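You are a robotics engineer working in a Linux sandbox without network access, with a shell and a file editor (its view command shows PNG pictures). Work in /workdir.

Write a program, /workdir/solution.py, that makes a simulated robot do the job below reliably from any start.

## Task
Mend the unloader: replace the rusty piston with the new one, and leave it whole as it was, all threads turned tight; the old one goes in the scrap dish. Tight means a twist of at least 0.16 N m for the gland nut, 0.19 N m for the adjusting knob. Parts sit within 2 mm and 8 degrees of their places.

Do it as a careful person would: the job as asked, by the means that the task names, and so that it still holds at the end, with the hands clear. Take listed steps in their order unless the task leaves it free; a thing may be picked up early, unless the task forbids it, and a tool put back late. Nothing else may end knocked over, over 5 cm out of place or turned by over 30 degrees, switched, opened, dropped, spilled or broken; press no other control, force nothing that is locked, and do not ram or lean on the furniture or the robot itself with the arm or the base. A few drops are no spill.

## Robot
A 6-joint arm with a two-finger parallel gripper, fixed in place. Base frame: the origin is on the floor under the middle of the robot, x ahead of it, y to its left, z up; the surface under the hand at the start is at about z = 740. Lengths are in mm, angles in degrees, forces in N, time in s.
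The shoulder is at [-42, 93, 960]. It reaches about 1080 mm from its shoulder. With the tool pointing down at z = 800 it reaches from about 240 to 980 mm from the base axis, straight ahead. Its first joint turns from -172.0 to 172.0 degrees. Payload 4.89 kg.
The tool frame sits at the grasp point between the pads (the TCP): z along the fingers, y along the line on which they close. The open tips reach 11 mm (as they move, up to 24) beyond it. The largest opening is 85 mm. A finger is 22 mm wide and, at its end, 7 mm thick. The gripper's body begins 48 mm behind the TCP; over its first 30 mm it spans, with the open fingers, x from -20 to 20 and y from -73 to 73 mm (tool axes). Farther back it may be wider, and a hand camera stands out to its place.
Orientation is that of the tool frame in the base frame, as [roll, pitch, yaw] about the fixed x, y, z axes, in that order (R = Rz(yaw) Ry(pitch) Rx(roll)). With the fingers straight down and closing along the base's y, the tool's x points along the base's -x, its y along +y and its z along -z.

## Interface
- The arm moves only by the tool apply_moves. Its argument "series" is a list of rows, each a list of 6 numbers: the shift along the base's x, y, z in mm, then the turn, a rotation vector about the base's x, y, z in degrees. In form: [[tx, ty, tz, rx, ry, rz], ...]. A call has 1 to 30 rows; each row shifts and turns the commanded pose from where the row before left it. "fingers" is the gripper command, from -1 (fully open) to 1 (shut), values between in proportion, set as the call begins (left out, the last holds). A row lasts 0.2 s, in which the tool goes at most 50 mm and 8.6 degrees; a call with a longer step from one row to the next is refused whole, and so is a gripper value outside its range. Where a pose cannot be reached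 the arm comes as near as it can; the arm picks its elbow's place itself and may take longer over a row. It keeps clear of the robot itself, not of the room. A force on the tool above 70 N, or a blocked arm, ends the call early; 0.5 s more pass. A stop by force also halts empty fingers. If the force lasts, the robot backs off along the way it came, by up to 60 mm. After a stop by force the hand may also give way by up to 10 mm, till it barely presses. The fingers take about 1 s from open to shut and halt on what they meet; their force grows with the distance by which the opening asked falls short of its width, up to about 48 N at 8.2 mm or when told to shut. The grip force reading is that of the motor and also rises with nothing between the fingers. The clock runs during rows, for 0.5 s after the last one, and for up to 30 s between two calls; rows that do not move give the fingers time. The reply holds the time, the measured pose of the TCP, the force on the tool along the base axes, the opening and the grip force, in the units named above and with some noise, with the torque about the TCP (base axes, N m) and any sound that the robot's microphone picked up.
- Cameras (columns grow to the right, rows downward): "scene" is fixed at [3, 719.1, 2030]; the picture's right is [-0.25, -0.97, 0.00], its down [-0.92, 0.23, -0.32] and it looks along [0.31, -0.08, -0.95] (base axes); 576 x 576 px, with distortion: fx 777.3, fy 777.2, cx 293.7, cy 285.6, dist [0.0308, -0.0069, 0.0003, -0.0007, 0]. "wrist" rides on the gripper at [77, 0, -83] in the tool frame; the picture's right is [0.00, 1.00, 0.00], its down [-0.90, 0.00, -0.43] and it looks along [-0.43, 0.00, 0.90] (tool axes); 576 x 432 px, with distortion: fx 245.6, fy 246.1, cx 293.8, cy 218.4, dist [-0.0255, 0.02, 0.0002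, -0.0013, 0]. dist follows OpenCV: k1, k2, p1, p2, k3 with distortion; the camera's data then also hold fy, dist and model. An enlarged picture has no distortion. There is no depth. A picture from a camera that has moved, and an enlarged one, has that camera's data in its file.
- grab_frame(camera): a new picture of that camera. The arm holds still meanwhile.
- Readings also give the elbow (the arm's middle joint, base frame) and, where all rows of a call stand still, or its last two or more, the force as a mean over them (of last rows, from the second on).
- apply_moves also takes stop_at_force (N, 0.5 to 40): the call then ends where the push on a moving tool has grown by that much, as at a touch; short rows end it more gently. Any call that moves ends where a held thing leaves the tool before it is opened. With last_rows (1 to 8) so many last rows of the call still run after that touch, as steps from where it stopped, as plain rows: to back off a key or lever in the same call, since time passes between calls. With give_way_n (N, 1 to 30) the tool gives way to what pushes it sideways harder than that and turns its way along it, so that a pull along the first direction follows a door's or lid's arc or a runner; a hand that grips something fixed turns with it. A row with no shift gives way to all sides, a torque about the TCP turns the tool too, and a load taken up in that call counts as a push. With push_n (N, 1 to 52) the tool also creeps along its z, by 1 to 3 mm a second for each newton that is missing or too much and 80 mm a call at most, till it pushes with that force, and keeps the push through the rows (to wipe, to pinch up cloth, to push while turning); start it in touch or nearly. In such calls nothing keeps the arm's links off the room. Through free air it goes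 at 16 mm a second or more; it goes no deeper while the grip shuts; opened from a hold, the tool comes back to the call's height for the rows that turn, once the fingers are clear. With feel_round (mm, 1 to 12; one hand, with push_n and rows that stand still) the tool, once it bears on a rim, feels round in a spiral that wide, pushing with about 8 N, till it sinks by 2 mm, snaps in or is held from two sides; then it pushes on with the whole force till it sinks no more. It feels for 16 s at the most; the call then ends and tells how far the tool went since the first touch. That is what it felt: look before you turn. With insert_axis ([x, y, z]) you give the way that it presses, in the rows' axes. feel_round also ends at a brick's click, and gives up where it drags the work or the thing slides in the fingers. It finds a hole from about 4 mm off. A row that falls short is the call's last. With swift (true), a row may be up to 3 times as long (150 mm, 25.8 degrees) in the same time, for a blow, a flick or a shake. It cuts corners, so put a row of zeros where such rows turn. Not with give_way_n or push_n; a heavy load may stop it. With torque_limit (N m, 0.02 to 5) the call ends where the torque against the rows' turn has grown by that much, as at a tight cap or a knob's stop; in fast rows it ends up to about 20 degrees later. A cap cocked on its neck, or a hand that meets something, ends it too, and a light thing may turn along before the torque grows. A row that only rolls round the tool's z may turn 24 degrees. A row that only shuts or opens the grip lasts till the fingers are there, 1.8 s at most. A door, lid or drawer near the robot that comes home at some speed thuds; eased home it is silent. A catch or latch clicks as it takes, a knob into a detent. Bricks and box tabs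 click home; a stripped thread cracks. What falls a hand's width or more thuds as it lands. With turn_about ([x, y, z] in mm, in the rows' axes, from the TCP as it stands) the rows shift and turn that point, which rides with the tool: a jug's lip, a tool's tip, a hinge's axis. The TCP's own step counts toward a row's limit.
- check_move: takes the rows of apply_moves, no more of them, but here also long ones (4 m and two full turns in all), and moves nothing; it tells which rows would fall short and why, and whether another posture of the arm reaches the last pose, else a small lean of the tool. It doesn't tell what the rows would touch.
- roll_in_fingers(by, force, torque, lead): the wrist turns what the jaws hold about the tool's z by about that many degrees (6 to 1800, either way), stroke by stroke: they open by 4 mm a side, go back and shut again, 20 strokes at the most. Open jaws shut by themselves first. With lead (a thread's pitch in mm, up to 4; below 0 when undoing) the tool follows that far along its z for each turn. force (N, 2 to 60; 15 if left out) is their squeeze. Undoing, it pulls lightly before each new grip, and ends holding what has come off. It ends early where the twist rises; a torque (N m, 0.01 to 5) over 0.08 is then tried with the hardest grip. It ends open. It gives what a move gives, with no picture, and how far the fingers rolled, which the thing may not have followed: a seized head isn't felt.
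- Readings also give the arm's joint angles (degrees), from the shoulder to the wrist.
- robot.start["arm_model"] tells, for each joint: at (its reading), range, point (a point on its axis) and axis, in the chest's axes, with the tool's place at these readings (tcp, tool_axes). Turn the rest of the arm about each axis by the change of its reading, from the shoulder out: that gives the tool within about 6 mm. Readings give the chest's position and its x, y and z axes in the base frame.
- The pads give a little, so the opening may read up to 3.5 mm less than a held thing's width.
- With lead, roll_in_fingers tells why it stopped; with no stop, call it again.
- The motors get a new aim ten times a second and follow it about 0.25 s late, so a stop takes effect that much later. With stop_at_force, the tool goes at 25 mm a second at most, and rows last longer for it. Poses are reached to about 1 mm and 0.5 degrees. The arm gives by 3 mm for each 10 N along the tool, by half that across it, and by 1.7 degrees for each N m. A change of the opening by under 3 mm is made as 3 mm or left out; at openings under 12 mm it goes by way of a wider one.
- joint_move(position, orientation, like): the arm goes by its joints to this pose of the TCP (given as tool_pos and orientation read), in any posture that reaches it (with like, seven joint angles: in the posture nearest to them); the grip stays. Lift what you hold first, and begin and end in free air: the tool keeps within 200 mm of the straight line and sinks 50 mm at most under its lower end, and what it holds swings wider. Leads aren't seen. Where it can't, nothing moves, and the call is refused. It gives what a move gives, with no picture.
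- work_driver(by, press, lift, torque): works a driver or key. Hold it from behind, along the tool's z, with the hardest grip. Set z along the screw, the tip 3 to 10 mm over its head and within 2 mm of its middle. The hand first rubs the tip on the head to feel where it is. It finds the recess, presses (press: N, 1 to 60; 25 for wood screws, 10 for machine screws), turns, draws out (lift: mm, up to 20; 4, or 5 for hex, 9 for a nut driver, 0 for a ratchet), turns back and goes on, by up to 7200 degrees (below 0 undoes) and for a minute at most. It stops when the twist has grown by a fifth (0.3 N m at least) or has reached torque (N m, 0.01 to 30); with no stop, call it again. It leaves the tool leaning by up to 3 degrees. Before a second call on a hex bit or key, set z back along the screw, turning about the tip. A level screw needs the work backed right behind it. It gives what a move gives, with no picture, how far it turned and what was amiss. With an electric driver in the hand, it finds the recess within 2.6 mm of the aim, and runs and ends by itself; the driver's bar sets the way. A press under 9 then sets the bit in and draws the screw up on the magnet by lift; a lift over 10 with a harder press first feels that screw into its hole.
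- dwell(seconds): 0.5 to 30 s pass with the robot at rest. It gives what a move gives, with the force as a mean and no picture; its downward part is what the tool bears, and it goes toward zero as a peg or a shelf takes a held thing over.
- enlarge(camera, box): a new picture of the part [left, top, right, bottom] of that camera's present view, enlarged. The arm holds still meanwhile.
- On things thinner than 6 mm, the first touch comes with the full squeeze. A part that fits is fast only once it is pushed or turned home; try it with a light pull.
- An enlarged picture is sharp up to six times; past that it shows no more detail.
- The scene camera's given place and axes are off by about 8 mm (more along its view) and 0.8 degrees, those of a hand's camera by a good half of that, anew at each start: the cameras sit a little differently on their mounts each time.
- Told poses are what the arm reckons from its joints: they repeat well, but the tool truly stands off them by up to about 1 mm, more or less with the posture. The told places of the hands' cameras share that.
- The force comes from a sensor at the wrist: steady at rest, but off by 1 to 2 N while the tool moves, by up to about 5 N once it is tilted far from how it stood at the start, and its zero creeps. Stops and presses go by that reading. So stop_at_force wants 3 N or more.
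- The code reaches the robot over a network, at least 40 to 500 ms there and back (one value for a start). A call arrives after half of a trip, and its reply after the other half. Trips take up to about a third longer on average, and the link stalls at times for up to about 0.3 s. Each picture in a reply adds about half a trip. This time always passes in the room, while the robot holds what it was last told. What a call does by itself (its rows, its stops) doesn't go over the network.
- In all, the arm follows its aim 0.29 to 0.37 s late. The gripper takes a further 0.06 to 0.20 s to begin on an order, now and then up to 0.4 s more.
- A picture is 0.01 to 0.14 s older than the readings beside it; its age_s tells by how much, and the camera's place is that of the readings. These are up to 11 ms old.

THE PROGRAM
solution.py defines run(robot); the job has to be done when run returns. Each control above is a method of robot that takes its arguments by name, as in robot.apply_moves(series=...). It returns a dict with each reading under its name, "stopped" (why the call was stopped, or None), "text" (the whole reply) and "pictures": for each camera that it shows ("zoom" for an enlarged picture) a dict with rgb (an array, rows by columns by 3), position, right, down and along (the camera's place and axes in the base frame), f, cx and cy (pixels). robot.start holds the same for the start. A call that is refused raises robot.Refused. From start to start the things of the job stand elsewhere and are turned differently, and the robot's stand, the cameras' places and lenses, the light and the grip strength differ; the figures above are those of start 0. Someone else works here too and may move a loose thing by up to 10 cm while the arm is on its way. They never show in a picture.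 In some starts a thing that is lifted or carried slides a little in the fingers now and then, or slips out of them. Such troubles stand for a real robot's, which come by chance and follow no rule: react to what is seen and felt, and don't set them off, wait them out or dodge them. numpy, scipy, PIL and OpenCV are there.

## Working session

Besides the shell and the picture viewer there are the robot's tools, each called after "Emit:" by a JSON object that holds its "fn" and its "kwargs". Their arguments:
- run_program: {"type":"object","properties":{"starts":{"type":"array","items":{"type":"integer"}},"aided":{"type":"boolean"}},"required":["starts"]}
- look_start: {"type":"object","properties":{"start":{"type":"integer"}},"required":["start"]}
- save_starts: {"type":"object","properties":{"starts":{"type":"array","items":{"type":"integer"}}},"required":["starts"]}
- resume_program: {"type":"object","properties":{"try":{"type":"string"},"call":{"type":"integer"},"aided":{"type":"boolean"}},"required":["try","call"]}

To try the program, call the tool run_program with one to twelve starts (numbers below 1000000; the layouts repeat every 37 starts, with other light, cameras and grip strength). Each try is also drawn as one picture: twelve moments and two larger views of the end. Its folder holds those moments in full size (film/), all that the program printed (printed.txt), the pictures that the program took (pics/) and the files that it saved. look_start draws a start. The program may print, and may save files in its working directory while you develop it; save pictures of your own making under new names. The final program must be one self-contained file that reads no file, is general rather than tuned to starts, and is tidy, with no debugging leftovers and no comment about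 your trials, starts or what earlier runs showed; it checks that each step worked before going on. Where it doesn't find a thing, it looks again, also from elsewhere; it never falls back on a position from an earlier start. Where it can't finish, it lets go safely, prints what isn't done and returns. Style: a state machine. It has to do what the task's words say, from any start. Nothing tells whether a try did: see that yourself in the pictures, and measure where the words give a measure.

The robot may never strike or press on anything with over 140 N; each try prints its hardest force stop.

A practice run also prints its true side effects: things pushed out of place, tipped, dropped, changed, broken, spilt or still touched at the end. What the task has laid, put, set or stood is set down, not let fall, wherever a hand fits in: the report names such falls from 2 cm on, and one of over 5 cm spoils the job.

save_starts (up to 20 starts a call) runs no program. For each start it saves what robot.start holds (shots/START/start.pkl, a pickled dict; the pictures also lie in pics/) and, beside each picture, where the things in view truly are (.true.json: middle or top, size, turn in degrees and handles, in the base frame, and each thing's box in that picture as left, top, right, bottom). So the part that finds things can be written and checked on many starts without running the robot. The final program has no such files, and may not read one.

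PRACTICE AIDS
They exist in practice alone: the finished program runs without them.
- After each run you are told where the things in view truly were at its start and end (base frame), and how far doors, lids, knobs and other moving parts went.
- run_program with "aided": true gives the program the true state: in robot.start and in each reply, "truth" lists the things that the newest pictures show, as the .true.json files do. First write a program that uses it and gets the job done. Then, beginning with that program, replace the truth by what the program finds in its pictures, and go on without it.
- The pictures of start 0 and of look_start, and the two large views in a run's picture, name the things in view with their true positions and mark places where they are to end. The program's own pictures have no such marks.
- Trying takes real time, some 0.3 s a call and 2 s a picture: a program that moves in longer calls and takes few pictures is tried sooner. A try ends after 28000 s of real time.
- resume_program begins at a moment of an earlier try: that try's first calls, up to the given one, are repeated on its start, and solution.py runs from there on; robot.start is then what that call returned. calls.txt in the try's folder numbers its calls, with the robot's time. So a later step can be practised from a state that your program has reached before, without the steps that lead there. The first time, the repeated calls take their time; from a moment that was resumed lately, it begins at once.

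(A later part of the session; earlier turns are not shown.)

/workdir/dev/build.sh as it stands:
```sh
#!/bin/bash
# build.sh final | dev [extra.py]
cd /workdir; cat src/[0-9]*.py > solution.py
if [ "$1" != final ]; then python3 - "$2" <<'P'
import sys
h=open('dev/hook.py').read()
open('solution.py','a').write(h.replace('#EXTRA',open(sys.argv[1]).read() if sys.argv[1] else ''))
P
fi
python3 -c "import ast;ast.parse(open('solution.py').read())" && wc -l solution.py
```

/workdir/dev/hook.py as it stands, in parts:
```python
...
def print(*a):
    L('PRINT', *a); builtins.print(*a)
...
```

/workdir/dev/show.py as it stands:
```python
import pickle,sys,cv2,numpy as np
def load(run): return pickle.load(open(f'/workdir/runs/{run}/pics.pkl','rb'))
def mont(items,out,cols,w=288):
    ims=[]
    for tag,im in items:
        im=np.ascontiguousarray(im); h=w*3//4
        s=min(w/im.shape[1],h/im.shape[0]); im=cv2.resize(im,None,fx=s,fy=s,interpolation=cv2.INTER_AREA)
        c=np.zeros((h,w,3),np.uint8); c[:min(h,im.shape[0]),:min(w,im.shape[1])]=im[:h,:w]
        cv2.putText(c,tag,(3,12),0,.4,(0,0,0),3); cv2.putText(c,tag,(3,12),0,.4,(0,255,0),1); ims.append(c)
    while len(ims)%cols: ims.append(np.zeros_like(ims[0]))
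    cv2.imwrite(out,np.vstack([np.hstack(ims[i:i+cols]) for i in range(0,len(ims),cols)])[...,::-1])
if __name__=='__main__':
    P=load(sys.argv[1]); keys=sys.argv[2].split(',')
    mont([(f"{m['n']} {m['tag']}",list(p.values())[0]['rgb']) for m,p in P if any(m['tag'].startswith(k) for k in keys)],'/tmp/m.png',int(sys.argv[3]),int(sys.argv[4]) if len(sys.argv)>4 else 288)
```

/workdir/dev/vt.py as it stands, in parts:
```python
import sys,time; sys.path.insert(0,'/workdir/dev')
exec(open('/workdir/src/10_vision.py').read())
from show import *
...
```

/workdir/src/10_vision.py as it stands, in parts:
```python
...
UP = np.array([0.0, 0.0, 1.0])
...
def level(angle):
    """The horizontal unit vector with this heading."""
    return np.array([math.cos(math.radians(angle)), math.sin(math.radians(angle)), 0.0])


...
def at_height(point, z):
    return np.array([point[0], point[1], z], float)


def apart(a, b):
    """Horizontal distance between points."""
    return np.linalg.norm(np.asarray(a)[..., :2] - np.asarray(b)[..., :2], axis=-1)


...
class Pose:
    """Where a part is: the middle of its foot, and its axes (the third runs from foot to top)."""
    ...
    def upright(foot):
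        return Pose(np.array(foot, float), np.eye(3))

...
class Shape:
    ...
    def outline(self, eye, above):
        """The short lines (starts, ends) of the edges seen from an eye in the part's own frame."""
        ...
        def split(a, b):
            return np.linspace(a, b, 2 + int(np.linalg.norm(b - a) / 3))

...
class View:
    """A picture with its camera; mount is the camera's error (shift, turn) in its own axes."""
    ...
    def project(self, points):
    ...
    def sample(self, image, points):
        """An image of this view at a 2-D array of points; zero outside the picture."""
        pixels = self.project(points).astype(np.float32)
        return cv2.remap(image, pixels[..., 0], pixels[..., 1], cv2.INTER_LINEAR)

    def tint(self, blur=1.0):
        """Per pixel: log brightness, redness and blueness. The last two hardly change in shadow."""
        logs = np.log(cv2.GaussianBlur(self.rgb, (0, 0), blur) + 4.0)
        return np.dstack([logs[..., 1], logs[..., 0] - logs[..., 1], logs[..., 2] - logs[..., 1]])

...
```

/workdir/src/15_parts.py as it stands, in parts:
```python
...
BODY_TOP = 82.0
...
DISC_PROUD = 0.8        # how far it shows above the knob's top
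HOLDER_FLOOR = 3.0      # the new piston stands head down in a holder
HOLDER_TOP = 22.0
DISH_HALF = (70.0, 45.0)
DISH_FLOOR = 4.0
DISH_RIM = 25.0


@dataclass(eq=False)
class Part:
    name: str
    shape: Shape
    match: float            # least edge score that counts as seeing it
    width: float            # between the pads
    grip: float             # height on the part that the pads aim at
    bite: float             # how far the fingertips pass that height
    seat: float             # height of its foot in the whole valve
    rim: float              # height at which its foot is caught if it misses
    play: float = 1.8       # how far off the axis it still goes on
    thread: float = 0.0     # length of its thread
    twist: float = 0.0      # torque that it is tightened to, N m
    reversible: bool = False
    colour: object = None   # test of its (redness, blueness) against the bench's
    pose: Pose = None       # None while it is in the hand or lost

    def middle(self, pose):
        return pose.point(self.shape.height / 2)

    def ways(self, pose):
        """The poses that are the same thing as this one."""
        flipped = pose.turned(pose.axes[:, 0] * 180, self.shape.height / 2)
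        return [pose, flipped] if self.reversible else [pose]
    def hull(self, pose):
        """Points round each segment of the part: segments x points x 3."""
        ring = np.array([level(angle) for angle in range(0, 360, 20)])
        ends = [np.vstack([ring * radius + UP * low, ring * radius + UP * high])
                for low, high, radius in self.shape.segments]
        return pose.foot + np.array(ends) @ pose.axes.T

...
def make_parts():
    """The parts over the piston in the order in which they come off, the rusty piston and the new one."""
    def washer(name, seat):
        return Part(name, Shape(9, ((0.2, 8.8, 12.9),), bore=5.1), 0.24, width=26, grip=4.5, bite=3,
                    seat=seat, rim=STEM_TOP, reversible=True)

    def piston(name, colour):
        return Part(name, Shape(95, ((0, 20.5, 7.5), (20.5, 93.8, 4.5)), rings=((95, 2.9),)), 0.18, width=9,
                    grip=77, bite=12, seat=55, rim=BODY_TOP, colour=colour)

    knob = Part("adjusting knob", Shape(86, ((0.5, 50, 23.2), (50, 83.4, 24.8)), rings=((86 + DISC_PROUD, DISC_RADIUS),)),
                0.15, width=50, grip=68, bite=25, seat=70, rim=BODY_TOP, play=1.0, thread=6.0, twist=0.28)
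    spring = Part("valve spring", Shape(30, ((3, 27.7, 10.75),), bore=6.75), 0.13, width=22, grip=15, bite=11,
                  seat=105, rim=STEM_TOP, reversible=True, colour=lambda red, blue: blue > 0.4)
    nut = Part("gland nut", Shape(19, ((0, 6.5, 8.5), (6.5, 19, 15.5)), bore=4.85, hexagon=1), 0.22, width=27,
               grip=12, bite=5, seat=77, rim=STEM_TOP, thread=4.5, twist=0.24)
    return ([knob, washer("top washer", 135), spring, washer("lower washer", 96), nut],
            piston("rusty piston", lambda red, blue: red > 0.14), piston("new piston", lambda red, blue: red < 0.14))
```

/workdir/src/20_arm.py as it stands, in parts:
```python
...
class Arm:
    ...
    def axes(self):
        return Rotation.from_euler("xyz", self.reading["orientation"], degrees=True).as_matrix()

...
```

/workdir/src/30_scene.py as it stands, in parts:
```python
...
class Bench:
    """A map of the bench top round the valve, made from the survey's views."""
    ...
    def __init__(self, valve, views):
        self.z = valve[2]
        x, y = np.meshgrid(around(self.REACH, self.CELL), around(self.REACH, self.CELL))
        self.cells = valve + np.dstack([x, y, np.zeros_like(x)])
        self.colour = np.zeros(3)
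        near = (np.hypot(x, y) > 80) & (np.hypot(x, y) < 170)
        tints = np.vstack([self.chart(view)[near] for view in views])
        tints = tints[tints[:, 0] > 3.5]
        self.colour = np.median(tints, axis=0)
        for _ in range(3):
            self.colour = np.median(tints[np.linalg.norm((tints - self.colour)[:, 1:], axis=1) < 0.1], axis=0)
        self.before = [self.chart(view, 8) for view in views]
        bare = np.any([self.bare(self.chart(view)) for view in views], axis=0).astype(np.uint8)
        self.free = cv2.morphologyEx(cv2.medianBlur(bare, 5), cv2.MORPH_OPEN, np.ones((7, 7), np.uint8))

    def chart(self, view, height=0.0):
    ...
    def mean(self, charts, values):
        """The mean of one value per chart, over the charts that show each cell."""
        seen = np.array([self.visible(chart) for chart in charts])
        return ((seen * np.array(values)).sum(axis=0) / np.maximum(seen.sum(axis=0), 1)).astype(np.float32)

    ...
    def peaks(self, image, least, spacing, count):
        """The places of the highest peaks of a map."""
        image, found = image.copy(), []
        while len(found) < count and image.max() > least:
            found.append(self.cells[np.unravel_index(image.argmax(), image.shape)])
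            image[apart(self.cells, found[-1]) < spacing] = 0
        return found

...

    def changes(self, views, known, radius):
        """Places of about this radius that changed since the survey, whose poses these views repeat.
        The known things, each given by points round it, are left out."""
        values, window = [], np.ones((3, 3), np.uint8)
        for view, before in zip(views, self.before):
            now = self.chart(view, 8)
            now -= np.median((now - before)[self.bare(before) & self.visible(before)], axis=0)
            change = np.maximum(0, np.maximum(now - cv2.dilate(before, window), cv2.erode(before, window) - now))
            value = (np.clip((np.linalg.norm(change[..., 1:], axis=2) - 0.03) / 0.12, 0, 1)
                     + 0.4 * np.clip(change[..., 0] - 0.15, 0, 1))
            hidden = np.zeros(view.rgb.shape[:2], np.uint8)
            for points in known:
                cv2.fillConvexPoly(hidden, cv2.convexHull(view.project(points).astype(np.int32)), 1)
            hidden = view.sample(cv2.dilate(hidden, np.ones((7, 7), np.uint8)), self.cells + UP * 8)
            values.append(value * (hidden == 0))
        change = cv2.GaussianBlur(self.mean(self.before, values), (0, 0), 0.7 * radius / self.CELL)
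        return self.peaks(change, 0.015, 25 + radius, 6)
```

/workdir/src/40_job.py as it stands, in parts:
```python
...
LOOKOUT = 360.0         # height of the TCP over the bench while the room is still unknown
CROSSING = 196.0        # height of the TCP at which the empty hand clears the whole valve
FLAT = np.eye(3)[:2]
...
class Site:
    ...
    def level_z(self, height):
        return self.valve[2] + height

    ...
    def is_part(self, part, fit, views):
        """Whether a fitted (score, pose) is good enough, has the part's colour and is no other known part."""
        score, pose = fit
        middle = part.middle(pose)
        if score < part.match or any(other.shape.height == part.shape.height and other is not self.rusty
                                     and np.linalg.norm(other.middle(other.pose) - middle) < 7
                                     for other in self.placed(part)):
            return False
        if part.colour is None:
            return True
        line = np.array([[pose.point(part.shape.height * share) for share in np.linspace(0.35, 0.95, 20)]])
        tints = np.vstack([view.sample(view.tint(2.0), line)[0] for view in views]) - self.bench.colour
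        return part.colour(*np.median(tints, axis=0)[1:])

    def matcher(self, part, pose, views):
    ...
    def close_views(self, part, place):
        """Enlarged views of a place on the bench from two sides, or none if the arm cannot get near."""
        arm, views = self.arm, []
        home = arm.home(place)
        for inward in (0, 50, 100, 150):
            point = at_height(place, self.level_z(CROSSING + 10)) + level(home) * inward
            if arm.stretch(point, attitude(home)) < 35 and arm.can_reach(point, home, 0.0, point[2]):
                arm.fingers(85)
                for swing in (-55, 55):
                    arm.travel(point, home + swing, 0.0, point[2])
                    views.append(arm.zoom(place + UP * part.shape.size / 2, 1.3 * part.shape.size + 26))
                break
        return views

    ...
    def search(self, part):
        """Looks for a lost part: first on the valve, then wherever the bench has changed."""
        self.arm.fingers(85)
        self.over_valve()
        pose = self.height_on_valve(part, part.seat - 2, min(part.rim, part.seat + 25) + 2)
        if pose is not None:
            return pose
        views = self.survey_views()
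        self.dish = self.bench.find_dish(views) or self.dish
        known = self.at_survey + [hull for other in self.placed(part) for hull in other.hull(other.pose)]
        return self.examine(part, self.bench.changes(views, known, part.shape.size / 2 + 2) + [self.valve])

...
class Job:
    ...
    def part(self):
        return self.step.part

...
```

View /tmp/m.png

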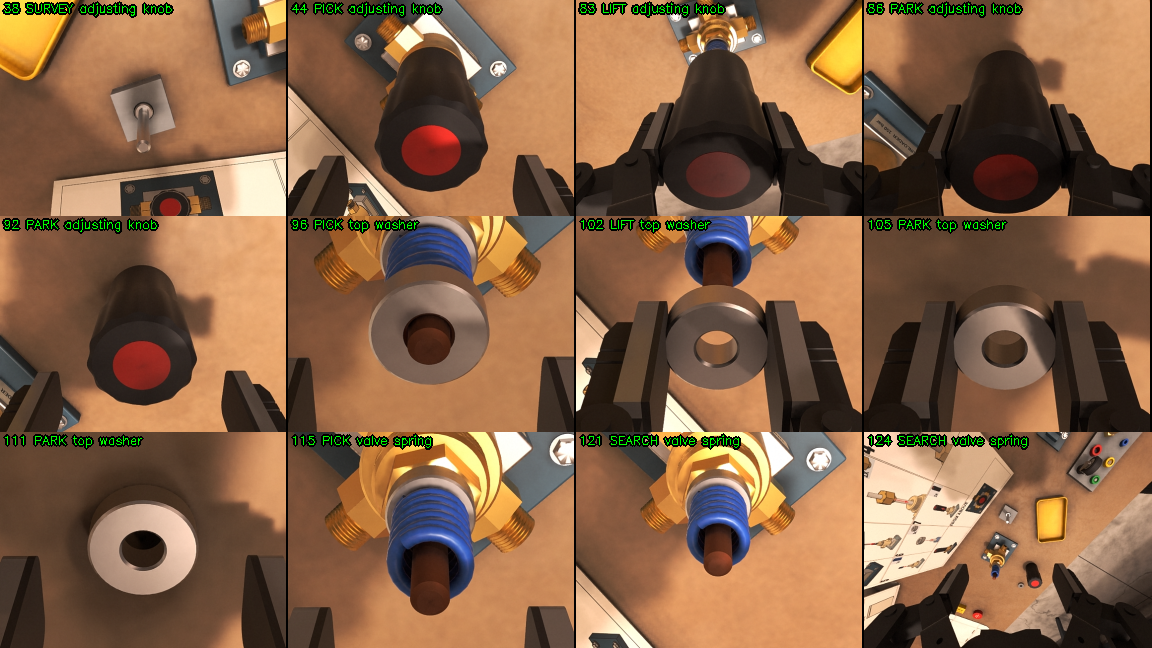

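```bash
cd /workdir && cat /tmp/t6.py | head -40; python3 - <<'P'
import pickle
p=pickle.load(open('runs/014_start5/pics.pkl','rb'))
print([(m['tag'],list(q)[0][0]) for m,q in p])
print(p[20][0]['truth'][:2])
print(pickle.load(open('/tmp/cal.pkl','rb'))['014_start5'])
P
```

```text
import glob,json
for f in sorted(glob.glob('/workdir/src/[123]*.py')): exec(open(f).read())
import sys,time; sys.path.insert(0,'/workdir/dev')
from show import *
np.set_printoptions(precision=2,suppress=True,linewidth=170)
for n in range(20):
    s=pickle.load(open(f'/workdir/shots/{n}/start.pkl','rb')); T=json.load(open(glob.glob(f'/workdir/shots/{n}/pics/*scene*.true.json')[0])); T=T if isinstance(T,list) else T.get('things',T)
    k=at_height([t for t in T if t['name']=='adjusting knob'][0]['centre'],896.8); v=View(s['pictures']['scene'])
    print(n,[f"{np.round(v.on_plane(r.mean(0),896)[0,:2]-k[:2])} dz {disc_place(v,r)[0][2]-k[2]:.0f} u {disc_place(v,r)[1]:.2f}" for r in red_discs(v)])
RUNS=['013_start4']+[f'014_start{s}' for s in (1,2,3,5,7,9,10,13)]
CAL=pickle.load(open('/tmp/cal.pkl','rb')); it=[]
for run in RUNS:
    P=load(run); V=np.r_[CAL[run][6:8],740]
    C=[p['zoom'] for m,p in P if m['tag']=='cal'][:6]; rims=[red_discs(View(c)) for c in C]
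    mt,d,e=calibrate(C,[r[0] for r in rims],V+[3,-3,156.8])
    vs=[View(p['wrist'],mt) for m,p in P if m['tag'].startswith('survey')]; m=[m for m,p in P if m['tag']=='dish0'][0]
    v0=View([p['wrist'] for m_,p in P if m_['tag']=='survey0'][0])
    B=Bench(V,vs); t0=time.time(); D=B.find_dish(vs); td=[t for t in m['truth'] if t['name']=='scrap'][0]; tn=[t for t in m['truth'] if t['name']=='new piston'][0]
    print(run[4:],[len(r) for r in rims],mt-CAL[run][:6],d[:2]-V[:2],'%.2f'%e,'wide',[(np.round(disc_place(v0,r)[0]-V-[0,0,156]),round(disc_place(v0,r)[1],2)) for r in red_discs(v0)],'dish',D[0][:2]-td['top'][:2],wrap(2*(D[1]-td['yaw']))/2,'%.1fs'%(time.time()-t0),'holder',[int(apart(g,tn['centre'])) for g in B.grey_blocks(vs)])
    im=vs[0].sample(vs[0].rgb,B.cells).astype(np.uint8); im[B.free==0]//=2; im[...,2][B.free==0]+=100; it.append((run,im))
mont(it,'/tmp/m.png',3,480)
[('start', 's'), ('survey0', 'w'), ('survey1', 'w'), ('survey2', 'w'), ('cal', 'z'), ('cal', 'z'), ('cal', 'z'), ('cal', 'z'), ('cal', 'z'), ('cal', 'z'), ('cal', 'z'), ('cal', 'z'), ('new0', 'w'), ('new0', 'z'), ('dish0', 'w'), ('stack', 'z'), ('hand0 adjusting knob', 'z'), ('hand1 adjusting knob', 'z'), ('parked adjusting knob', 'z'), ('stack', 'z'), ('hand0 spring washer', 'z'), ('hand1 spring washer', 'z'), ('parked spring washer', 'z'), ('stack', 'z'), ('hand0 valve spring', 'z'), ('hand1 valve spring', 'z'), ('parked valve spring', 'z'), ('stack', 'z'), ('hand0 spring washer', 'z'), ('hand1 spring washer', 'z'), ('parked spring washer', 'z'), ('stack', 'z'), ('hand0 gland nut', 'z'), ('hand1 gland nut', 'z'), ('parked gland nut', 'z'), ('stem', 'z'), ('dish1', 'w'), ('hand0 old', 'w'), ('dish2', 'w'), ('hand1 old', 'w'), ('hand2 old', 'w'), ('scrapped', 'w'), ('fetch new piston', 'w'), ('fetch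 new piston', 'z'), ('hand0 new', 'z'), ('hand1 new', 'z'), ('hand2 new', 'z'), ('stem new', 'z'), ('fetch gland nut', 'w'), ('fetch gland nut', 'z'), ('hand2 gland nut', 'z'), ('hand3 gland nut', 'z'), ('fitted gland nut', 'z'), ('fetch spring washer', 'w'), ('fetch spring washer', 'z'), ('hand2 spring washer', 'z'), ('hand3 spring washer', 'z'), ('fitted spring washer', 'z'), ('fetch valve spring', 'w'), ('fetch valve spring', 'z'), ('hand2 valve spring', 'z'), ('hand3 valve spring', 'z'), ('fitted valve spring', 'z'), ('fetch spring washer', 'w'), ('fetch spring washer', 'z'), ('hand2 spring washer', 'z'), ('hand3 spring washer', 'z'), ('fitted spring washer', 'z'), ('fetch adjusting knob', 'w'), ('fetch adjusting knob', 'z'), ('hand2 adjusting knob', 'z'), ('hand3 adjusting knob', 'z'), ('fitted adjusting knob', 'z'), ('end', 'w')]
[{'name': 'new piston', 'centre': [495.0, -595.0, 790.0], 'size': [15.0, 15.0, 95.0], 'yaw': 180.0, 'tilt': 0, 'foot_top_z': [743.0, 838.0]}, {'name': 'spring washer', 'centre': [630.0, -555.0, 841.0], 'size': [26.0, 26.0, 9.0], 'yaw': -180.0, 'tilt': 0, 'foot_top_z': [836.0, 845.0]}]
[ 1.30457230e-01 -4.36087239e-03 -1.46139359e+00  3.06501489e-01
  1.26073299e-01  1.15363786e-01  6.28797091e+02 -5.56232802e+02
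  1.29691736e+01]
```

```bash
cd /workdir && cat > dev/lib.py <<'P'
import glob,json,sys,time
for f in sorted(glob.glob('/workdir/src/[0-9]*.py')): exec(open(f).read())
sys.path.insert(0,'/workdir/dev')
from show import *
np.set_printoptions(precision=2,suppress=True,linewidth=170)
def draw(v,sh,pose,above=-1,col=(0,255,0),im=None):
    im=v.rgb.astype(np.uint8).copy() if im is None else im
    a,b=(v.project(pose.foot+p@pose.axes.T) for p in sh.outline((v.eye-pose.foot)@pose.axes,above))
    for p in (a+b)/2: cv2.circle(im,(int(round(p[0]*4)),int(round(p[1]*4))),7,col,-1,cv2.LINE_AA,2)
    return im
P
cat > /tmp/t7.py <<'P'
exec(open('/workdir/dev/lib.py').read())
RUNS=['013_start4']+[f'014_start{s}' for s in (1,2,3,5,7,9,10,13)]
CAL=pickle.load(open('/tmp/cal.pkl','rb'))
st,ru,ne=make_parts(); PT={'adjusting knob':st[0],'spring washer':st[1],'valve spring':st[2],'gland nut':st[4],'rusty piston':ru,'new piston':ne}
res={k:[] for k in PT}
for run in RUNS:
    P=load(run); V=np.r_[CAL[run][6:8],740]; mt=CAL[run][:6]
    B=Bench(V,[View(p['wrist'],mt) for m,p in P if m['tag'].startswith('survey')])
    for m,p in P:
        if 'zoom' not in p: continue
        w=m['tag'].split(' ',1)
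        if w[0] in('parked','fetch','fitted'): nm=w[1]
        elif m['tag']=='new0' or m['tag']=='stem new': nm='new piston'
        elif m['tag']=='stem': nm='rusty piston'
        else: continue
        c=[t for t in m['truth'] if t['name']==nm]
        if not c: continue
        t=min(c,key=lambda t:np.linalg.norm(np.array(t['centre'])-m['p'])); part=PT[nm]
        pose=Pose.upright(np.array(t['centre'])-UP*part.shape.height/2); v=View(p['zoom'],mt)
        mask=np.zeros(v.rgb.shape[:2],np.uint8); cv2.fillConvexPoly(mask,cv2.convexHull(v.project(part.hull(pose)[-1]).astype(np.int32)),1)
        if mask.sum()<50: continue
        T=v.tint(2.0)[mask>0]-B.colour
        res[nm].append(np.r_[np.percentile(T,[35,65],axis=0).T.ravel()])
for k,r in res.items():
    r=np.array(r); print(k,len(r),'\n min',r.min(0),'\n med',np.median(r,0),'\n max',r.max(0))
P
python3 /tmp/t7.py
```

```text
adjusting knob 21 
 min [-1.31 -1.16 -0.21 -0.13  0.17  0.24] 
 med [-1.1  -0.98 -0.18 -0.08  0.19  0.25] 
 max [-0.93 -0.8  -0.16 -0.06  0.22  0.28]
spring washer 46 
 min [-0.61 -0.16 -0.21 -0.17  0.18  0.21] 
 med [-0.23  0.07 -0.18 -0.15  0.21  0.23] 
 max [ 0.09  0.43 -0.14 -0.12  0.24  0.27]
valve spring 25 
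 min [-1.27 -1.09 -0.65 -0.53  0.65  0.76] 
 med [-1.   -0.77 -0.59 -0.47  0.75  0.85] 
 max [-0.59 -0.32 -0.54 -0.4   0.83  0.92]
gland nut 25 
 min [-0.73 -0.57 -0.16 -0.11 -0.45 -0.39] 
 med [-0.48  0.03 -0.03  0.07 -0.39 -0.3 ] 
 max [0.23 0.48 0.08 0.11 0.1  0.2 ]
rusty piston 8 
 min [-1.5  -1.39  0.25  0.29 -0.21 -0.13] 
 med [-1.17 -1.05  0.26  0.31 -0.14 -0.09] 
 max [-0.96 -0.92  0.3   0.35 -0.13 -0.08]
new piston 24 
 min [-0.5  -0.37 -0.17 -0.08 -0.07 -0.03] 
 med [-0.27 -0.13 -0.14 -0.02  0.04  0.2 ] 
 max [-0.02  0.1  -0.03  0.02  0.13  0.25]
```

```bash
cd /workdir && python3 - <<'P'
def sub(f,pairs):
    s=open(f).read()
    for a,b in pairs:
        assert s.count(a)==1,(f,a,s.count(a))
        s=s.replace(a,b)
    open(f,'w').write(s)
open('dev/ed.py','w').write('''def sub(f,pairs):
    f='/workdir/'+f; s=open(f).read()
    for a,b in pairs:
        assert s.count(a)==1,(f,a,s.count(a))
        s=s.replace(a,b)
    open(f,'w').write(s)
''')
sub('src/15_parts.py',[
("HOLDER_FLOOR = 3.0      # the new piston stands head down in a holder\nHOLDER_TOP = 22.0\n","HOLDER_TOP = 22.0       # the new piston stands head down in a holder\n"),
("DISH_RIM = 25.0\n","""DISH_RIM = 25.0

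# Colours as (channel, least, most) of the tint against the bench's: see View.tint.
BLACK, RUSTY, BRIGHT = (0, -9.0, -0.55), (1, 0.14, 9.0), (1, -0.45, 0.1)
GREY, BLUE, BRASS = (2, 0.1, 0.42), (2, 0.45, 9.0), (2, -9.0, -0.18)
"""),
("    match: float            # least","    colour: tuple\n    match: float            # least"),
("    colour: object = None   # test of its (redness, blueness) against the bench's\n",""),
("bore=5.1), 0.24,","bore=5.1), GREY, 0.24,"),
("rings=((95, 2.9),)), 0.18, width=9,\n                    grip=77, bite=12, seat=55, rim=BODY_TOP, colour=colour)","rings=((95, 2.9),)), colour, 0.18,\n                    width=9, grip=77, bite=12, seat=55, rim=BODY_TOP)"),
("                0.15, width=50","                BLACK, 0.15, width=50"),
("bore=6.75), 0.13,","bore=6.75), BLUE, 0.11,"),
("reversible=True, colour=lambda red, blue: blue > 0.4)","reversible=True)"),
("hexagon=1), 0.22, width=27,\n               grip","hexagon=1), BRASS, 0.22,\n               width=27, grip"),
('''piston("rusty piston", lambda red, blue: red > 0.14), piston("new piston", lambda red, blue: red < 0.14))''','''piston("rusty piston", RUSTY), piston("new piston", BRIGHT))'''),
])
sub('src/40_job.py',[
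('''        if part.colour is None:
            return True
        line = np.array([[pose.point(part.shape.height * share) for share in np.linspace(0.35, 0.95, 20)]])
        tints = np.vstack([view.sample(view.tint(2.0), line)[0] for view in views]) - self.bench.colour
        return part.colour(*np.median(tints, axis=0)[1:])
''','''        channel, least, most = part.colour
        tints = np.vstack([view.tint(2.0)[view.cover(part.hull(pose)[-1:]) > 0] for view in views]) - self.bench.colour
        return len(tints) > 0 and np.mean((tints[:, channel] > least) & (tints[:, channel] < most)) > 0.33
'''),
("CROSSING = 196.0 ","SAFE = 300.0            # height of the TCP at which the hand clears all that stands on the bench\nCROSSING = 196.0 "),
('''        for inward in (0, 50, 100, 150):
            point = at_height(place, self.level_z(CROSSING + 10)) + level(home) * inward
''','''        for inward in (0, 50, 100, 150, 200):
            point = at_height(place, self.level_z(SAFE)) + level(home) * inward
'''),
("self.bench.changes(views, known, part.shape.size / 2 + 2) + [self.valve])","self.bench.changes(views, known, part.shape.size / 2 + 2, self.dish[0]) + [self.valve])"),
])
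sub('src/10_vision.py',[
('''    def tint(self, blur=1.0):''','''    def cover(self, hulls):
        """A mask of the pixels that these groups of points enclose."""
        mask = np.zeros(self.rgb.shape[:2], np.uint8)
        for points in hulls:
            cv2.fillConvexPoly(mask, cv2.convexHull(self.project(points).astype(np.int32)), 1)
        return mask

    def tint(self, blur=1.0):'''),
])
sub('src/30_scene.py',[
('''            hidden = np.zeros(view.rgb.shape[:2], np.uint8)
            for points in known:
                cv2.fillConvexPoly(hidden, cv2.convexHull(view.project(points).astype(np.int32)), 1)
            hidden = view.sample(cv2.dilate(hidden, np.ones((7, 7), np.uint8)), self.cells + UP * 8)
''','''            hidden = view.sample(cv2.dilate(view.cover(known), np.ones((7, 7), np.uint8)), self.cells + UP * 8)
'''),
("def changes(self, views, known, radius):","def changes(self, views, known, radius, dish):"),
('''        return self.peaks(change, 0.015, 25 + radius, 6)''','''        near_free = cv2.distanceTransform(1 - self.free, cv2.DIST_L2, 5) * self.CELL < 25
        return self.peaks(change * (near_free | (apart(self.cells, self.valve) < 90) | (apart(self.cells, dish) < 90)),
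                          0.015, 25 + radius, 6)'''),
("        self.z = valve[2]\n","        self.valve, self.z = valve, valve[2]\n"),
('''        self.free = cv2.morphologyEx(cv2.medianBlur(bare, 5), cv2.MORPH_OPEN, np.ones((7, 7), np.uint8))
''','''        patches = cv2.connectedComponents(cv2.morphologyEx(cv2.medianBlur(bare, 5), cv2.MORPH_OPEN, np.ones((7, 7), np.uint8)))[1]
        self.free = (np.isin(patches, patches[near]) & (patches > 0)).astype(np.uint8)
'''),
])
P
bash dev/build.sh dev
```

```text
1544 solution.py
```

Emit:
{"fn": "run_program", "kwargs": {"starts": [5,7,9], "aided": true}}

```text
start 5: the program ran to its end; ended at 989 s after 480 calls; force stops 0; side effects: none; picture: runs/017_start5/film.png
truly, at the start (base frame, mm): new piston middle [495.0, -595.0, 790.0], turned 180.0 degrees; adjusting knob middle [630.0, -555.0, 853.0], turned 180.0 degrees; scrap top [442.0, -467.0, 744.0], turned -142.0 degrees; swivel castor middle [286.0, -489.0, 790.0], turned 180.0 degrees; yellow nozzle middle [243.0, -441.0, 757.0], turned 180.0 degrees; green nozzle middle [289.0, -441.0, 757.0], turned 180.0 degrees; quick coupler middle [197.0, -489.0, 775.0], turned 180.0 degrees; jet strainer middle [197.0, -441.0, 756.0], turned 180.0 degrees; height spacer middle [243.0, -489.0, 764.0], turned 180.0 degrees; quick coupler middle [151.0, -489.0, 775.0], turned 180.0 degrees; jet strainer middle [151.0, -441.0, 756.0], turned 180.0 degrees; scrap dish middle [442.0, -467.0, 752.0], turned -142.0 degrees; spray bar middle [95.0, -622.0, 777.0], turned 180.0 degrees
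truly, at the end (base frame, mm): adjusting knob middle [630.0, -555.0, 853.0], turned -51.0 degrees; rusty piston middle [441.0, -469.0, 750.0], turned -48.0 degrees; scrap top [442.0, -467.0, 744.0], turned -142.0 degrees; swivel castor middle [286.0, -489.0, 790.0], turned 180.0 degrees; scrap dish middle [442.0, -467.0, 752.0], turned -142.0 degrees; green nozzle middle [289.0, -441.0, 757.0], turned 180.0 degrees; height spacer middle [243.0, -489.0, 764.0], turned 180.0 degrees; yellow nozzle middle [243.0, -441.0, 757.0], turned 180.0 degrees; quick coupler middle [197.0, -489.0, 775.0], turned 180.0 degrees; jet strainer middle [197.0, -441.0, 756.0], turned 180.0 degrees; quick coupler middle [151.0, -489.0, 775.0], turned 180.0 degrees; valve leaflet middle [579.0, -770.0, 873.0], turned 170.0 degrees; jet strainer middle [151.0, -441.0, 756.0], turned 180.0 degrees
truly, parts that move: service kit box right front ear turns from 90 (shut) to 0 (open) degrees: -0 at the start, -0 to -0 on the way, -0 at the end; service kit box right side turns from 90 (shut) to 0 (open) degrees: 0 at the start, 0 to 0 on the way, 0 at the end; service kit box right lid wing turns from 90 (shut) to 0 (open) degrees: 0 at the start, 0 to 0 on the way, 0 at the end; service kit box front wall turns from 90 (shut) to 0 (open) degrees: -0 at the start, -0 to -0 on the way, -0 at the end; service kit box wall top turns from 90 (shut) to 0 (open) degrees: -0 at the start, -0 to -0 on the way, -0 at the end; service kit box inner wall turns from 90 (shut) to 0 (open) degrees: 0 at the start, 0 to 0 on the way, 0 at the end
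Setback in LIFT: it slipped out of the fingers.
The unloader is mended.

start 7: the program ran to its end; ended at 129 s after 79 calls; force stops 0; side effects: none; picture: runs/017_start7/film.png
truly, at the start (base frame, mm): new piston middle [495.0, 645.0, 790.0], turned -90.0 degrees; adjusting knob middle [455.0, 780.0, 853.0], turned -90.0 degrees; scrap top [294.0, 760.0, 744.0], turned -90.0 degrees; quick coupler middle [389.0, 301.0, 775.0], turned -90.0 degrees; quick coupler middle [389.0, 347.0, 775.0], turned -90.0 degrees; spray bar middle [522.0, 245.0, 777.0], turned -90.0 degrees; jet strainer middle [341.0, 301.0, 756.0], turned -90.0 degrees; swivel castor middle [389.0, 436.0, 790.0], turned -90.0 degrees; jet strainer middle [341.0, 347.0, 756.0], turned -90.0 degrees; height spacer middle [389.0, 393.0, 764.0], turned -90.0 degrees; yellow nozzle middle [341.0, 393.0, 757.0], turned -90.0 degrees; broom leaflet middle [704.0, 245.0, 873.0], turned -90.0 degrees; green nozzle middle [341.0, 439.0, 757.0], turned -90.0 degrees
truly, at the end (base frame, mm): new piston middle [495.0, 645.0, 790.0], turned -90.0 degrees; adjusting knob middle [455.0, 780.0, 853.0], turned -90.0 degrees; scrap top [294.0, 760.0, 744.0], turned -90.0 degrees; swivel castor middle [389.0, 436.0, 790.0], turned -90.0 degrees; scrap dish middle [294.0, 760.0, 752.0], turned -90.0 degrees; green nozzle middle [341.0, 439.0, 757.0], turned -90.0 degrees; height spacer middle [389.0, 393.0, 764.0], turned -90.0 degrees; yellow nozzle middle [341.0, 393.0, 757.0], turned -90.0 degrees; quick coupler middle [389.0, 347.0, 775.0], turned -90.0 degrees; valve leaflet middle [700.0, 706.0, 873.0], turned -105.0 degrees; jet strainer middle [341.0, 347.0, 756.0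], turned -90.0 degrees; quick coupler middle [389.0, 301.0, 775.0], turned -90.0 degrees; jet strainer middle [341.0, 301.0, 756.0], turned -90.0 degrees
Setback in SURVEY: the arm fell short.
Setback in FIND_VALVE: the arm fell short.
Setback in FIND_VALVE: the arm fell short.
Setback in FIND_VALVE: the arm fell short.
Setback in FIND_VALVE: the arm fell short.
Setback in FIND_VALVE: the arm fell short.
Setback in FIND_VALVE: the arm fell short.
Setback in FIND_VALVE: the arm fell short.
Setback in FIND_VALVE: the arm fell short.
Setback in FIND_VALVE: the arm fell short.
Setback in FIND_VALVE: the arm fell short.
Setback in FIND_VALVE: the arm fell short.
Setback in FIND_VALVE: the arm fell short.
Setback in FIND_VALVE: the arm fell short.
Setback in FIND_VALVE: the arm fell short.
Setback in FIND_VALVE: the arm fell short.
Setback in FIND_VALVE: the arm fell short.
Setback in FIND_VALVE: the arm fell short.
Setback in FIND_VALVE: the arm fell short.
Setback in FIND_VALVE: the arm fell short.
Setback in FIND_VALVE: the arm fell short.
Setback in FIND_VALVE: the arm fell short.
Setback in FIND_VALVE: the arm fell short.
Setback in FIND_VALVE: the arm fell short.
Setback in FIND_VALVE: the arm fell short.
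Setback in FIND_VALVE: the arm fell short.
Cannot go on: too many setbacks.
Setback in WITHDRAW: the arm fell short.
Cannot go on: too many setbacks.
Not done: park the adjusting knob; park the top washer; park the valve spring; park the lower washer; park the gland nut; scrap the rusty piston; fit the new piston; fit the gland nut; fit the lower washer; fit the valve spring; fit the top washer; fit the adjusting knob.

start 9: the program ran to its end; ended at 916 s after 498 calls; force stops 0; side effects: none; picture: runs/017_start9/film.png
truly, at the start (base frame, mm): new piston middle [672.0, 170.0, 790.0], turned -45.0 degrees; adjusting knob middle [548.0, 237.0, 853.0], turned -45.0 degrees; scrap top [743.0, 111.0, 744.0], turned 24.0 degrees; green nozzle middle [709.0, -85.0, 757.0], turned -45.0 degrees; swivel castor middle [745.0, -53.0, 790.0], turned -45.0 degrees; yellow nozzle middle [741.0, -117.0, 757.0], turned -45.0 degrees
truly, at the end (base frame, mm): adjusting knob middle [548.0, 237.0, 853.0], turned 91.0 degrees; rusty piston middle [745.0, 111.0, 750.0], turned -67.0 degrees; scrap top [743.0, 111.0, 744.0], turned 24.0 degrees; swivel castor middle [745.0, -53.0, 790.0], turned -45.0 degrees; scrap dish middle [743.0, 111.0, 752.0], turned 24.0 degrees; green nozzle middle [709.0, -85.0, 757.0], turned -45.0 degrees; height spacer middle [775.0, -83.0, 764.0], turned -45.0 degrees; yellow nozzle middle [741.0, -117.0, 757.0], turned -45.0 degrees; valve leaflet middle [806.0, 370.0, 873.0], turned -52.0 degrees; quick coupler middle [808.0, -116.0, 775.0], turned -45.0 degrees; jet strainer middle [774.0, -150.0, 756.0], turned -45.0 degrees; quick coupler middle [840.0, -149.0, 775.0], turned -45.0 degrees; jet strainer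 middle [806.0, -182.0, 756.0], turned -45.0 degrees
truly, parts that move: service kit box right side turns from 90 (shut) to 0 (open) degrees: 0 at the start, 0 to 0 on the way, 0 at the end; service kit box right back ear turns from 90 (shut) to 0 (open) degrees: 0 at the start, 0 to 0 on the way, 0 at the end
The unloader is mended.
```

```bash
cd /workdir && grep -v '^  [0-9]' runs/017_start5/log.txt | grep -v '^PLAN' | cut -c1-150 | sed -n '17,200p'; echo; sed -n '20,34p' runs/017_start7/log.txt | cut -c1-300
```

```text
SEE 102 top washer True 0.32 mid=[ 629.  -556.2  880.5] lean=0 err=[-1.  -1.2  0.5] tilt=0
== LIFT park the top washer n=105 t=217.2
HELD 108 top washer moved [0. 0. 0.] mid=[ 628.7 -555.8  916.1] lean=0 err=[-1.3 -0.8  1.1] tilt=0
== PARK park the top washer n=108 t=220.2
HELD 111 top washer moved [0. 0. 0.] mid=[ 716.7 -395.9  777.6] lean=0 err=[-0.3 -1.9  0.6] tilt=0
SEE 117 top washer True 0.44 mid=[ 716.4 -395.8  745.5] lean=0 err=[-0.6 -1.8  1.5] tilt=0
== PICK park the valve spring n=117 t=234.6
SEE 121 valve spring True 0.18 mid=[ 628.7 -556.1  861. ] lean=0 err=[-1.3 -1.1  1. ] tilt=0
== LIFT park the valve spring n=124 t=248.6
HELD 127 valve spring moved [0. 0. 0.] mid=[ 628.3 -555.9  926.9] lean=0 err=[-1.7 -0.9  0.9] tilt=0
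== PARK park the valve spring n=127 t=252.0
HELD 130 valve spring moved [0. 0. 0.] mid=[ 560.2 -384.2  787.9] lean=0 err=[-0.8 -1.2 -0.1] tilt=0
SEE 136 valve spring True 0.26 mid=[ 561.3 -384.8  756. ] lean=0 err=[-0.7 -0.8  1. ] tilt=0
== PICK park the lower washer n=136 t=266.7
SEE 140 lower washer True 0.30 mid=[ 629.2 -556.1  841.5] lean=0 err=[-0.8 -1.1  0.5] tilt=0
== LIFT park the lower washer n=143 t=281.4
HELD 146 lower washer moved [0. 0. 0.] mid=[ 629.1 -556.   916.3] lean=0 err=[-0.9 -1.   0.3] tilt=0
== PARK park the lower washer n=146 t=285.0
HELD 149 lower washer moved [0. 0. 0.] mid=[ 693.2 -456.4  777.6] lean=0 err=[-0.8 -1.4  0.6] tilt=0
SEE 155 lower washer True 0.42 mid=[ 692.9 -456.1  745.5] lean=0 err=[-1.1 -1.1  1.5] tilt=0
== PICK park the gland nut n=155 t=299.1
SEE 159 gland nut True 0.40 mid=[ 628.6 -555.8  827.5] lean=0 err=[-1.4 -0.8  0.5] tilt=0
== UNSCREW park the gland nut n=166 t=322.2
== LIFT park the gland nut n=192 t=385.9
PRINT Setback in LIFT: it slipped out of the fingers.
== SEARCH park the gland nut n=196 t=393.8
SEE 199 gland nut True 0.36 mid=[ 628.8 -556.2  831.4] lean=0 err=[-1.2 -1.2  0.4] tilt=0
== PICK park the gland nut n=199 t=400.7
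SEE 203 gland nut True 0.36 mid=[ 628.8 -556.3  831.4] lean=0 err=[-1.2 -1.3  0.4] tilt=0
== UNSCREW park the gland nut n=210 t=421.4
== LIFT park the gland nut n=212 t=427.5
HELD 215 gland nut moved [0. 0. 0.] mid=[ 628.7 -556.9  921. ] lean=0 err=[-1.3 -0.9  2. ] tilt=0
== PARK park the gland nut n=215 t=431.1
HELD 218 gland nut moved [0. 0. 0.] mid=[ 765.  -456.4  783. ] lean=0 err=[-1.  -1.4  2. ] tilt=1
SEE 224 gland nut True 0.49 mid=[ 764.5 -456.7  750.5] lean=0 err=[-1.5 -1.7  1.5] tilt=0
== PICK scrap the rusty piston n=224 t=448.5
SEE 228 rusty piston True 0.52 mid=[ 629.1 -556.5  843.5] lean=0 err=[-0.9 -1.5  0.5] tilt=0
== LIFT scrap the rusty piston n=231 t=462.4
HELD 234 rusty piston moved [0. 0. 0.] mid=[ 628.6 -556.4  904.9] lean=0 err=[-1.4 -1.4  0.9] tilt=0
== SCRAP scrap the rusty piston n=234 t=465.9
HELD 237 rusty piston moved [0. 0. 0.] mid=[ 439.6 -469.5  812.9] lean=77 err=[-0.4 -0.5 -0.1] tilt=77
DISH (array([ 438.8, -470.2,  741. ]), 39) [([442.0, -467.0, 744.0], -142.0)]
REST [ 438.8 -470.2  741. ] 2.9s
SEE 249 rusty piston True 0.38 mid=[ 440.8 -469.   747.3] lean=91 err=[-0.2  0.  -2.7] tilt=92
== PICK fit the new piston n=249 t=497.2
SEE 253 new piston True 0.36 mid=[ 494.6 -597.1  789.1] lean=0 err=[-0.4 -2.1 -0.9] tilt=0
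== LIFT fit the new piston n=256 t=513.9
HELD 259 new piston moved [0. 0. 0.] mid=[ 494.5 -596.7  893.9] lean=0 err=[-0.5 -1.7 -1.1] tilt=0
== FIT fit the new piston n=259 t=517.9
HELD 262 new piston moved [0. 0. 0.] mid=[ 628.7 -555.8  892.2] lean=0 err=[-0.3 -1.8 -1.8] tilt=0
SEE 271 new piston True 0.39 mid=[ 628.7 -556.2  842.7] lean=0 err=[-1.3 -1.2 -0.3] tilt=0
== PICK fit the gland nut n=271 t=538.1
SEE 275 gland nut True 0.49 mid=[ 764.3 -456.6  750.5] lean=0 err=[-1.7 -1.6  1.5] tilt=0
== LIFT fit the gland nut n=278 t=550.6
HELD 281 gland nut moved [0. 0. 0.] mid=[ 764.3 -456.7  920.5] lean=0 err=[-1.7 -1.7  0.5] tilt=0
== FIT fit the gland nut n=281 t=555.5
HELD 284 gland nut moved [0. 0. 0.] mid=[ 628.6 -556.6  921.8] lean=0 err=[-1.4 -0.6  0.8] tilt=1
== TIGHTEN fit the gland nut n=289 t=572.3
SEE 327 gland nut True 0.35 mid=[ 629. -556.  827.] lean=0 err=[-1. -1.  0.] tilt=0
== PICK fit the lower washer n=327 t=667.1
SEE 331 lower washer True 0.43 mid=[ 692.9 -456.1  745.5] lean=0 err=[-1.1 -1.1  1.5] tilt=0
== LIFT fit the lower washer n=334 t=678.9
HELD 337 lower washer moved [0. 0. 0.] mid=[ 693.  -455.7  916.9] lean=0 err=[-1.  -0.7  0.9] tilt=0
== FIT fit the lower washer n=337 t=683.8
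HELD 340 lower washer moved [0. 0. 0.] mid=[ 629.3 -556.4  917.8] lean=0 err=[-1.7 -0.4  0.8] tilt=0
SEE 349 lower washer True 0.32 mid=[ 629.  -555.9  841.8] lean=0 err=[-1.  -0.9  0.8] tilt=0
== PICK fit the valve spring n=349 t=704.5
SEE 353 valve spring True 0.27 mid=[ 561.1 -384.7  756. ] lean=0 err=[-0.9 -0.7  1. ] tilt=0
== LIFT fit the valve spring n=356 t=717.3
HELD 359 valve spring moved [0. 0. 0.] mid=[ 560.5 -384.5  927.2] lean=0 err=[-0.5 -0.5  1.2] tilt=0
== FIT fit the valve spring n=359 t=722.2
HELD 362 valve spring moved [0. 0. 0.] mid=[ 628.4 -556.   928.1] lean=0 err=[-0.6 -1.   1.1] tilt=0
SEE 371 valve spring True 0.21 mid=[ 628.8 -556.2  862.6] lean=0 err=[-1.2 -1.2  2.6] tilt=0
== PICK fit the top washer n=371 t=742.5
SEE 375 top washer True 0.43 mid=[ 716.3 -395.9  745.5] lean=0 err=[-0.7 -1.9  1.5] tilt=0
== LIFT fit the top washer n=378 t=755.4
HELD 381 top washer moved [0. 0. 0.] mid=[ 716.  -395.4  916.3] lean=0 err=[-1.  -1.4  0.3] tilt=0
== FIT fit the top washer n=381 t=760.2
HELD 384 top washer moved [0. 0. 0.] mid=[ 628.3 -556.1  917.8] lean=0 err=[-1.7 -1.1  0.8] tilt=0
SEE 393 top washer True 0.32 mid=[ 628.9 -556.1  881.6] lean=0 err=[-2.1 -1.1  1.6] tilt=0
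== PICK fit the adjusting knob n=393 t=778.8
SEE 397 adjusting knob True 0.39 mid=[ 632.2 -408.4  784. ] lean=0 err=[-0.8 -0.4  1. ] tilt=0
== LIFT fit the adjusting knob n=400 t=793.0
HELD 403 adjusting knob moved [0. 0. 0.] mid=[ 631.9 -408.   954.6] lean=0 err=[-1.1 -1.   1.6] tilt=0
== FIT fit the adjusting knob n=403 t=797.8
HELD 406 adjusting knob moved [0. 0. 0.] mid=[ 629.  -556.1  955.3] lean=0 err=[-2.  -1.1  1.3] tilt=0
== TIGHTEN fit the adjusting knob n=411 t=813.6
SEE 463 adjusting knob True 0.35 mid=[ 628.7 -556.3  853.6] lean=0 err=[-1.3 -1.3  0.6] tilt=0
== INSPECT  n=463 t=952.5
DISH (array([ 440.8, -468.2,  741. ]), 39) [([442.0, -467.0, 744.0], -142.0)]
REST [ 440.8 -468.2  741. ] 3.0s
SEE 478 rusty piston True 0.36 mid=[ 440.8 -469.1  747.8] lean=91 err=[-0.2 -0.1 -2.2] tilt=92
== WITHDRAW  n=478 t=980.8
PRINT The unloader is mended.

  26 50.0 n=2 p=[454.1, 780.7, 934.3] o=[180.0, -0.1, -116.9] F=[0.37, 0.47, -0.25] T=0.01 w=84.8 g=0.0 
  27 51.6 n=15 p=[453.3, 780.0, 1012.8] o=[-179.9, 0.3, -116.9] F=[0.1, -0.1, -0.5] T=0.01 w=84.8 g=0.1 out of reach, approached as far as the arm can: row 3 (row 3: joint 3 at its end (1 is at the shoulder); short by 9.0 mm and 0.0 degrees)
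PRINT Setback in SURVEY: the arm fell short.
  28 52.8 n=2 p=[453.5, 778.2, 1021.3] o=[-179.9, 0.7, -116.9] F=[0.0, 0.2, -0.4] T=0.01 w=84.8 g=0.1 out of reach, approached as far as the arm can: row 1 (row 1: joint 3 at its end (1 is at the shoulder); short by 11.0 mm and 0.0 degrees)
== FIND_VALVE park the adjusting knob n=28 t=52.8
  29 54.1 n=12 p=[452.5, 776.3, 1030.1] o=[-179.9, 0.9, -116.9] F=[-0.1, 0.2, -0.4] T=-0.03 w=84.8 g=0.2 out of reach, approached as far as the arm can: row 1 (row 1: joint 3 at its end (1 is at the shoulder); short by 21.0 mm and 0.0 degrees)
PRINT Setback in FIND_VALVE: the arm fell short.
  30 55.4 n=2 p=[451.3, 774.8, 1039.6] o=[-179.9, 1.3, -116.9] F=[-0.2, 0.1, -0.2] T=-0.03 w=84.8 g=0.0 out of reach, approached as far as the arm can: row 1 (row 1: joint 3 at its end (1 is at the shoulder); short by 11.0 mm and 0.0 degrees)
== FIND_VALVE park the adjusting knob n=30 t=55.4
  31 57.0 n=2 p=[451.1, 774.4, 1020.4] o=[-179.9, 1.5, -116.9] F=[-0.2, -0.1, -0.4] T=0.02 w=84.8 g=0.1 
PRINT Setback in FIND_VALVE: the arm fell short.
  32 58.5 n=2 p=[451.1, 774.5, 1039.6] o=[-179.9, 1.5, -116.9] F=[0.0, 0.1, -0.4] T=0.02 w=84.8 g=0.2 
== FIND_VALVE park the adjusting knob n=32 t=58.5
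  33 59.9 n=2 p=[451.0, 774.5, 1020.1] o=[-179.9, 1.4, -116.9] F=[0.2, -0.5, -0.5] T=0.0 w=84.8 g=0.0 
PRINT Setback in FIND_VALVE: the arm fell short.
```

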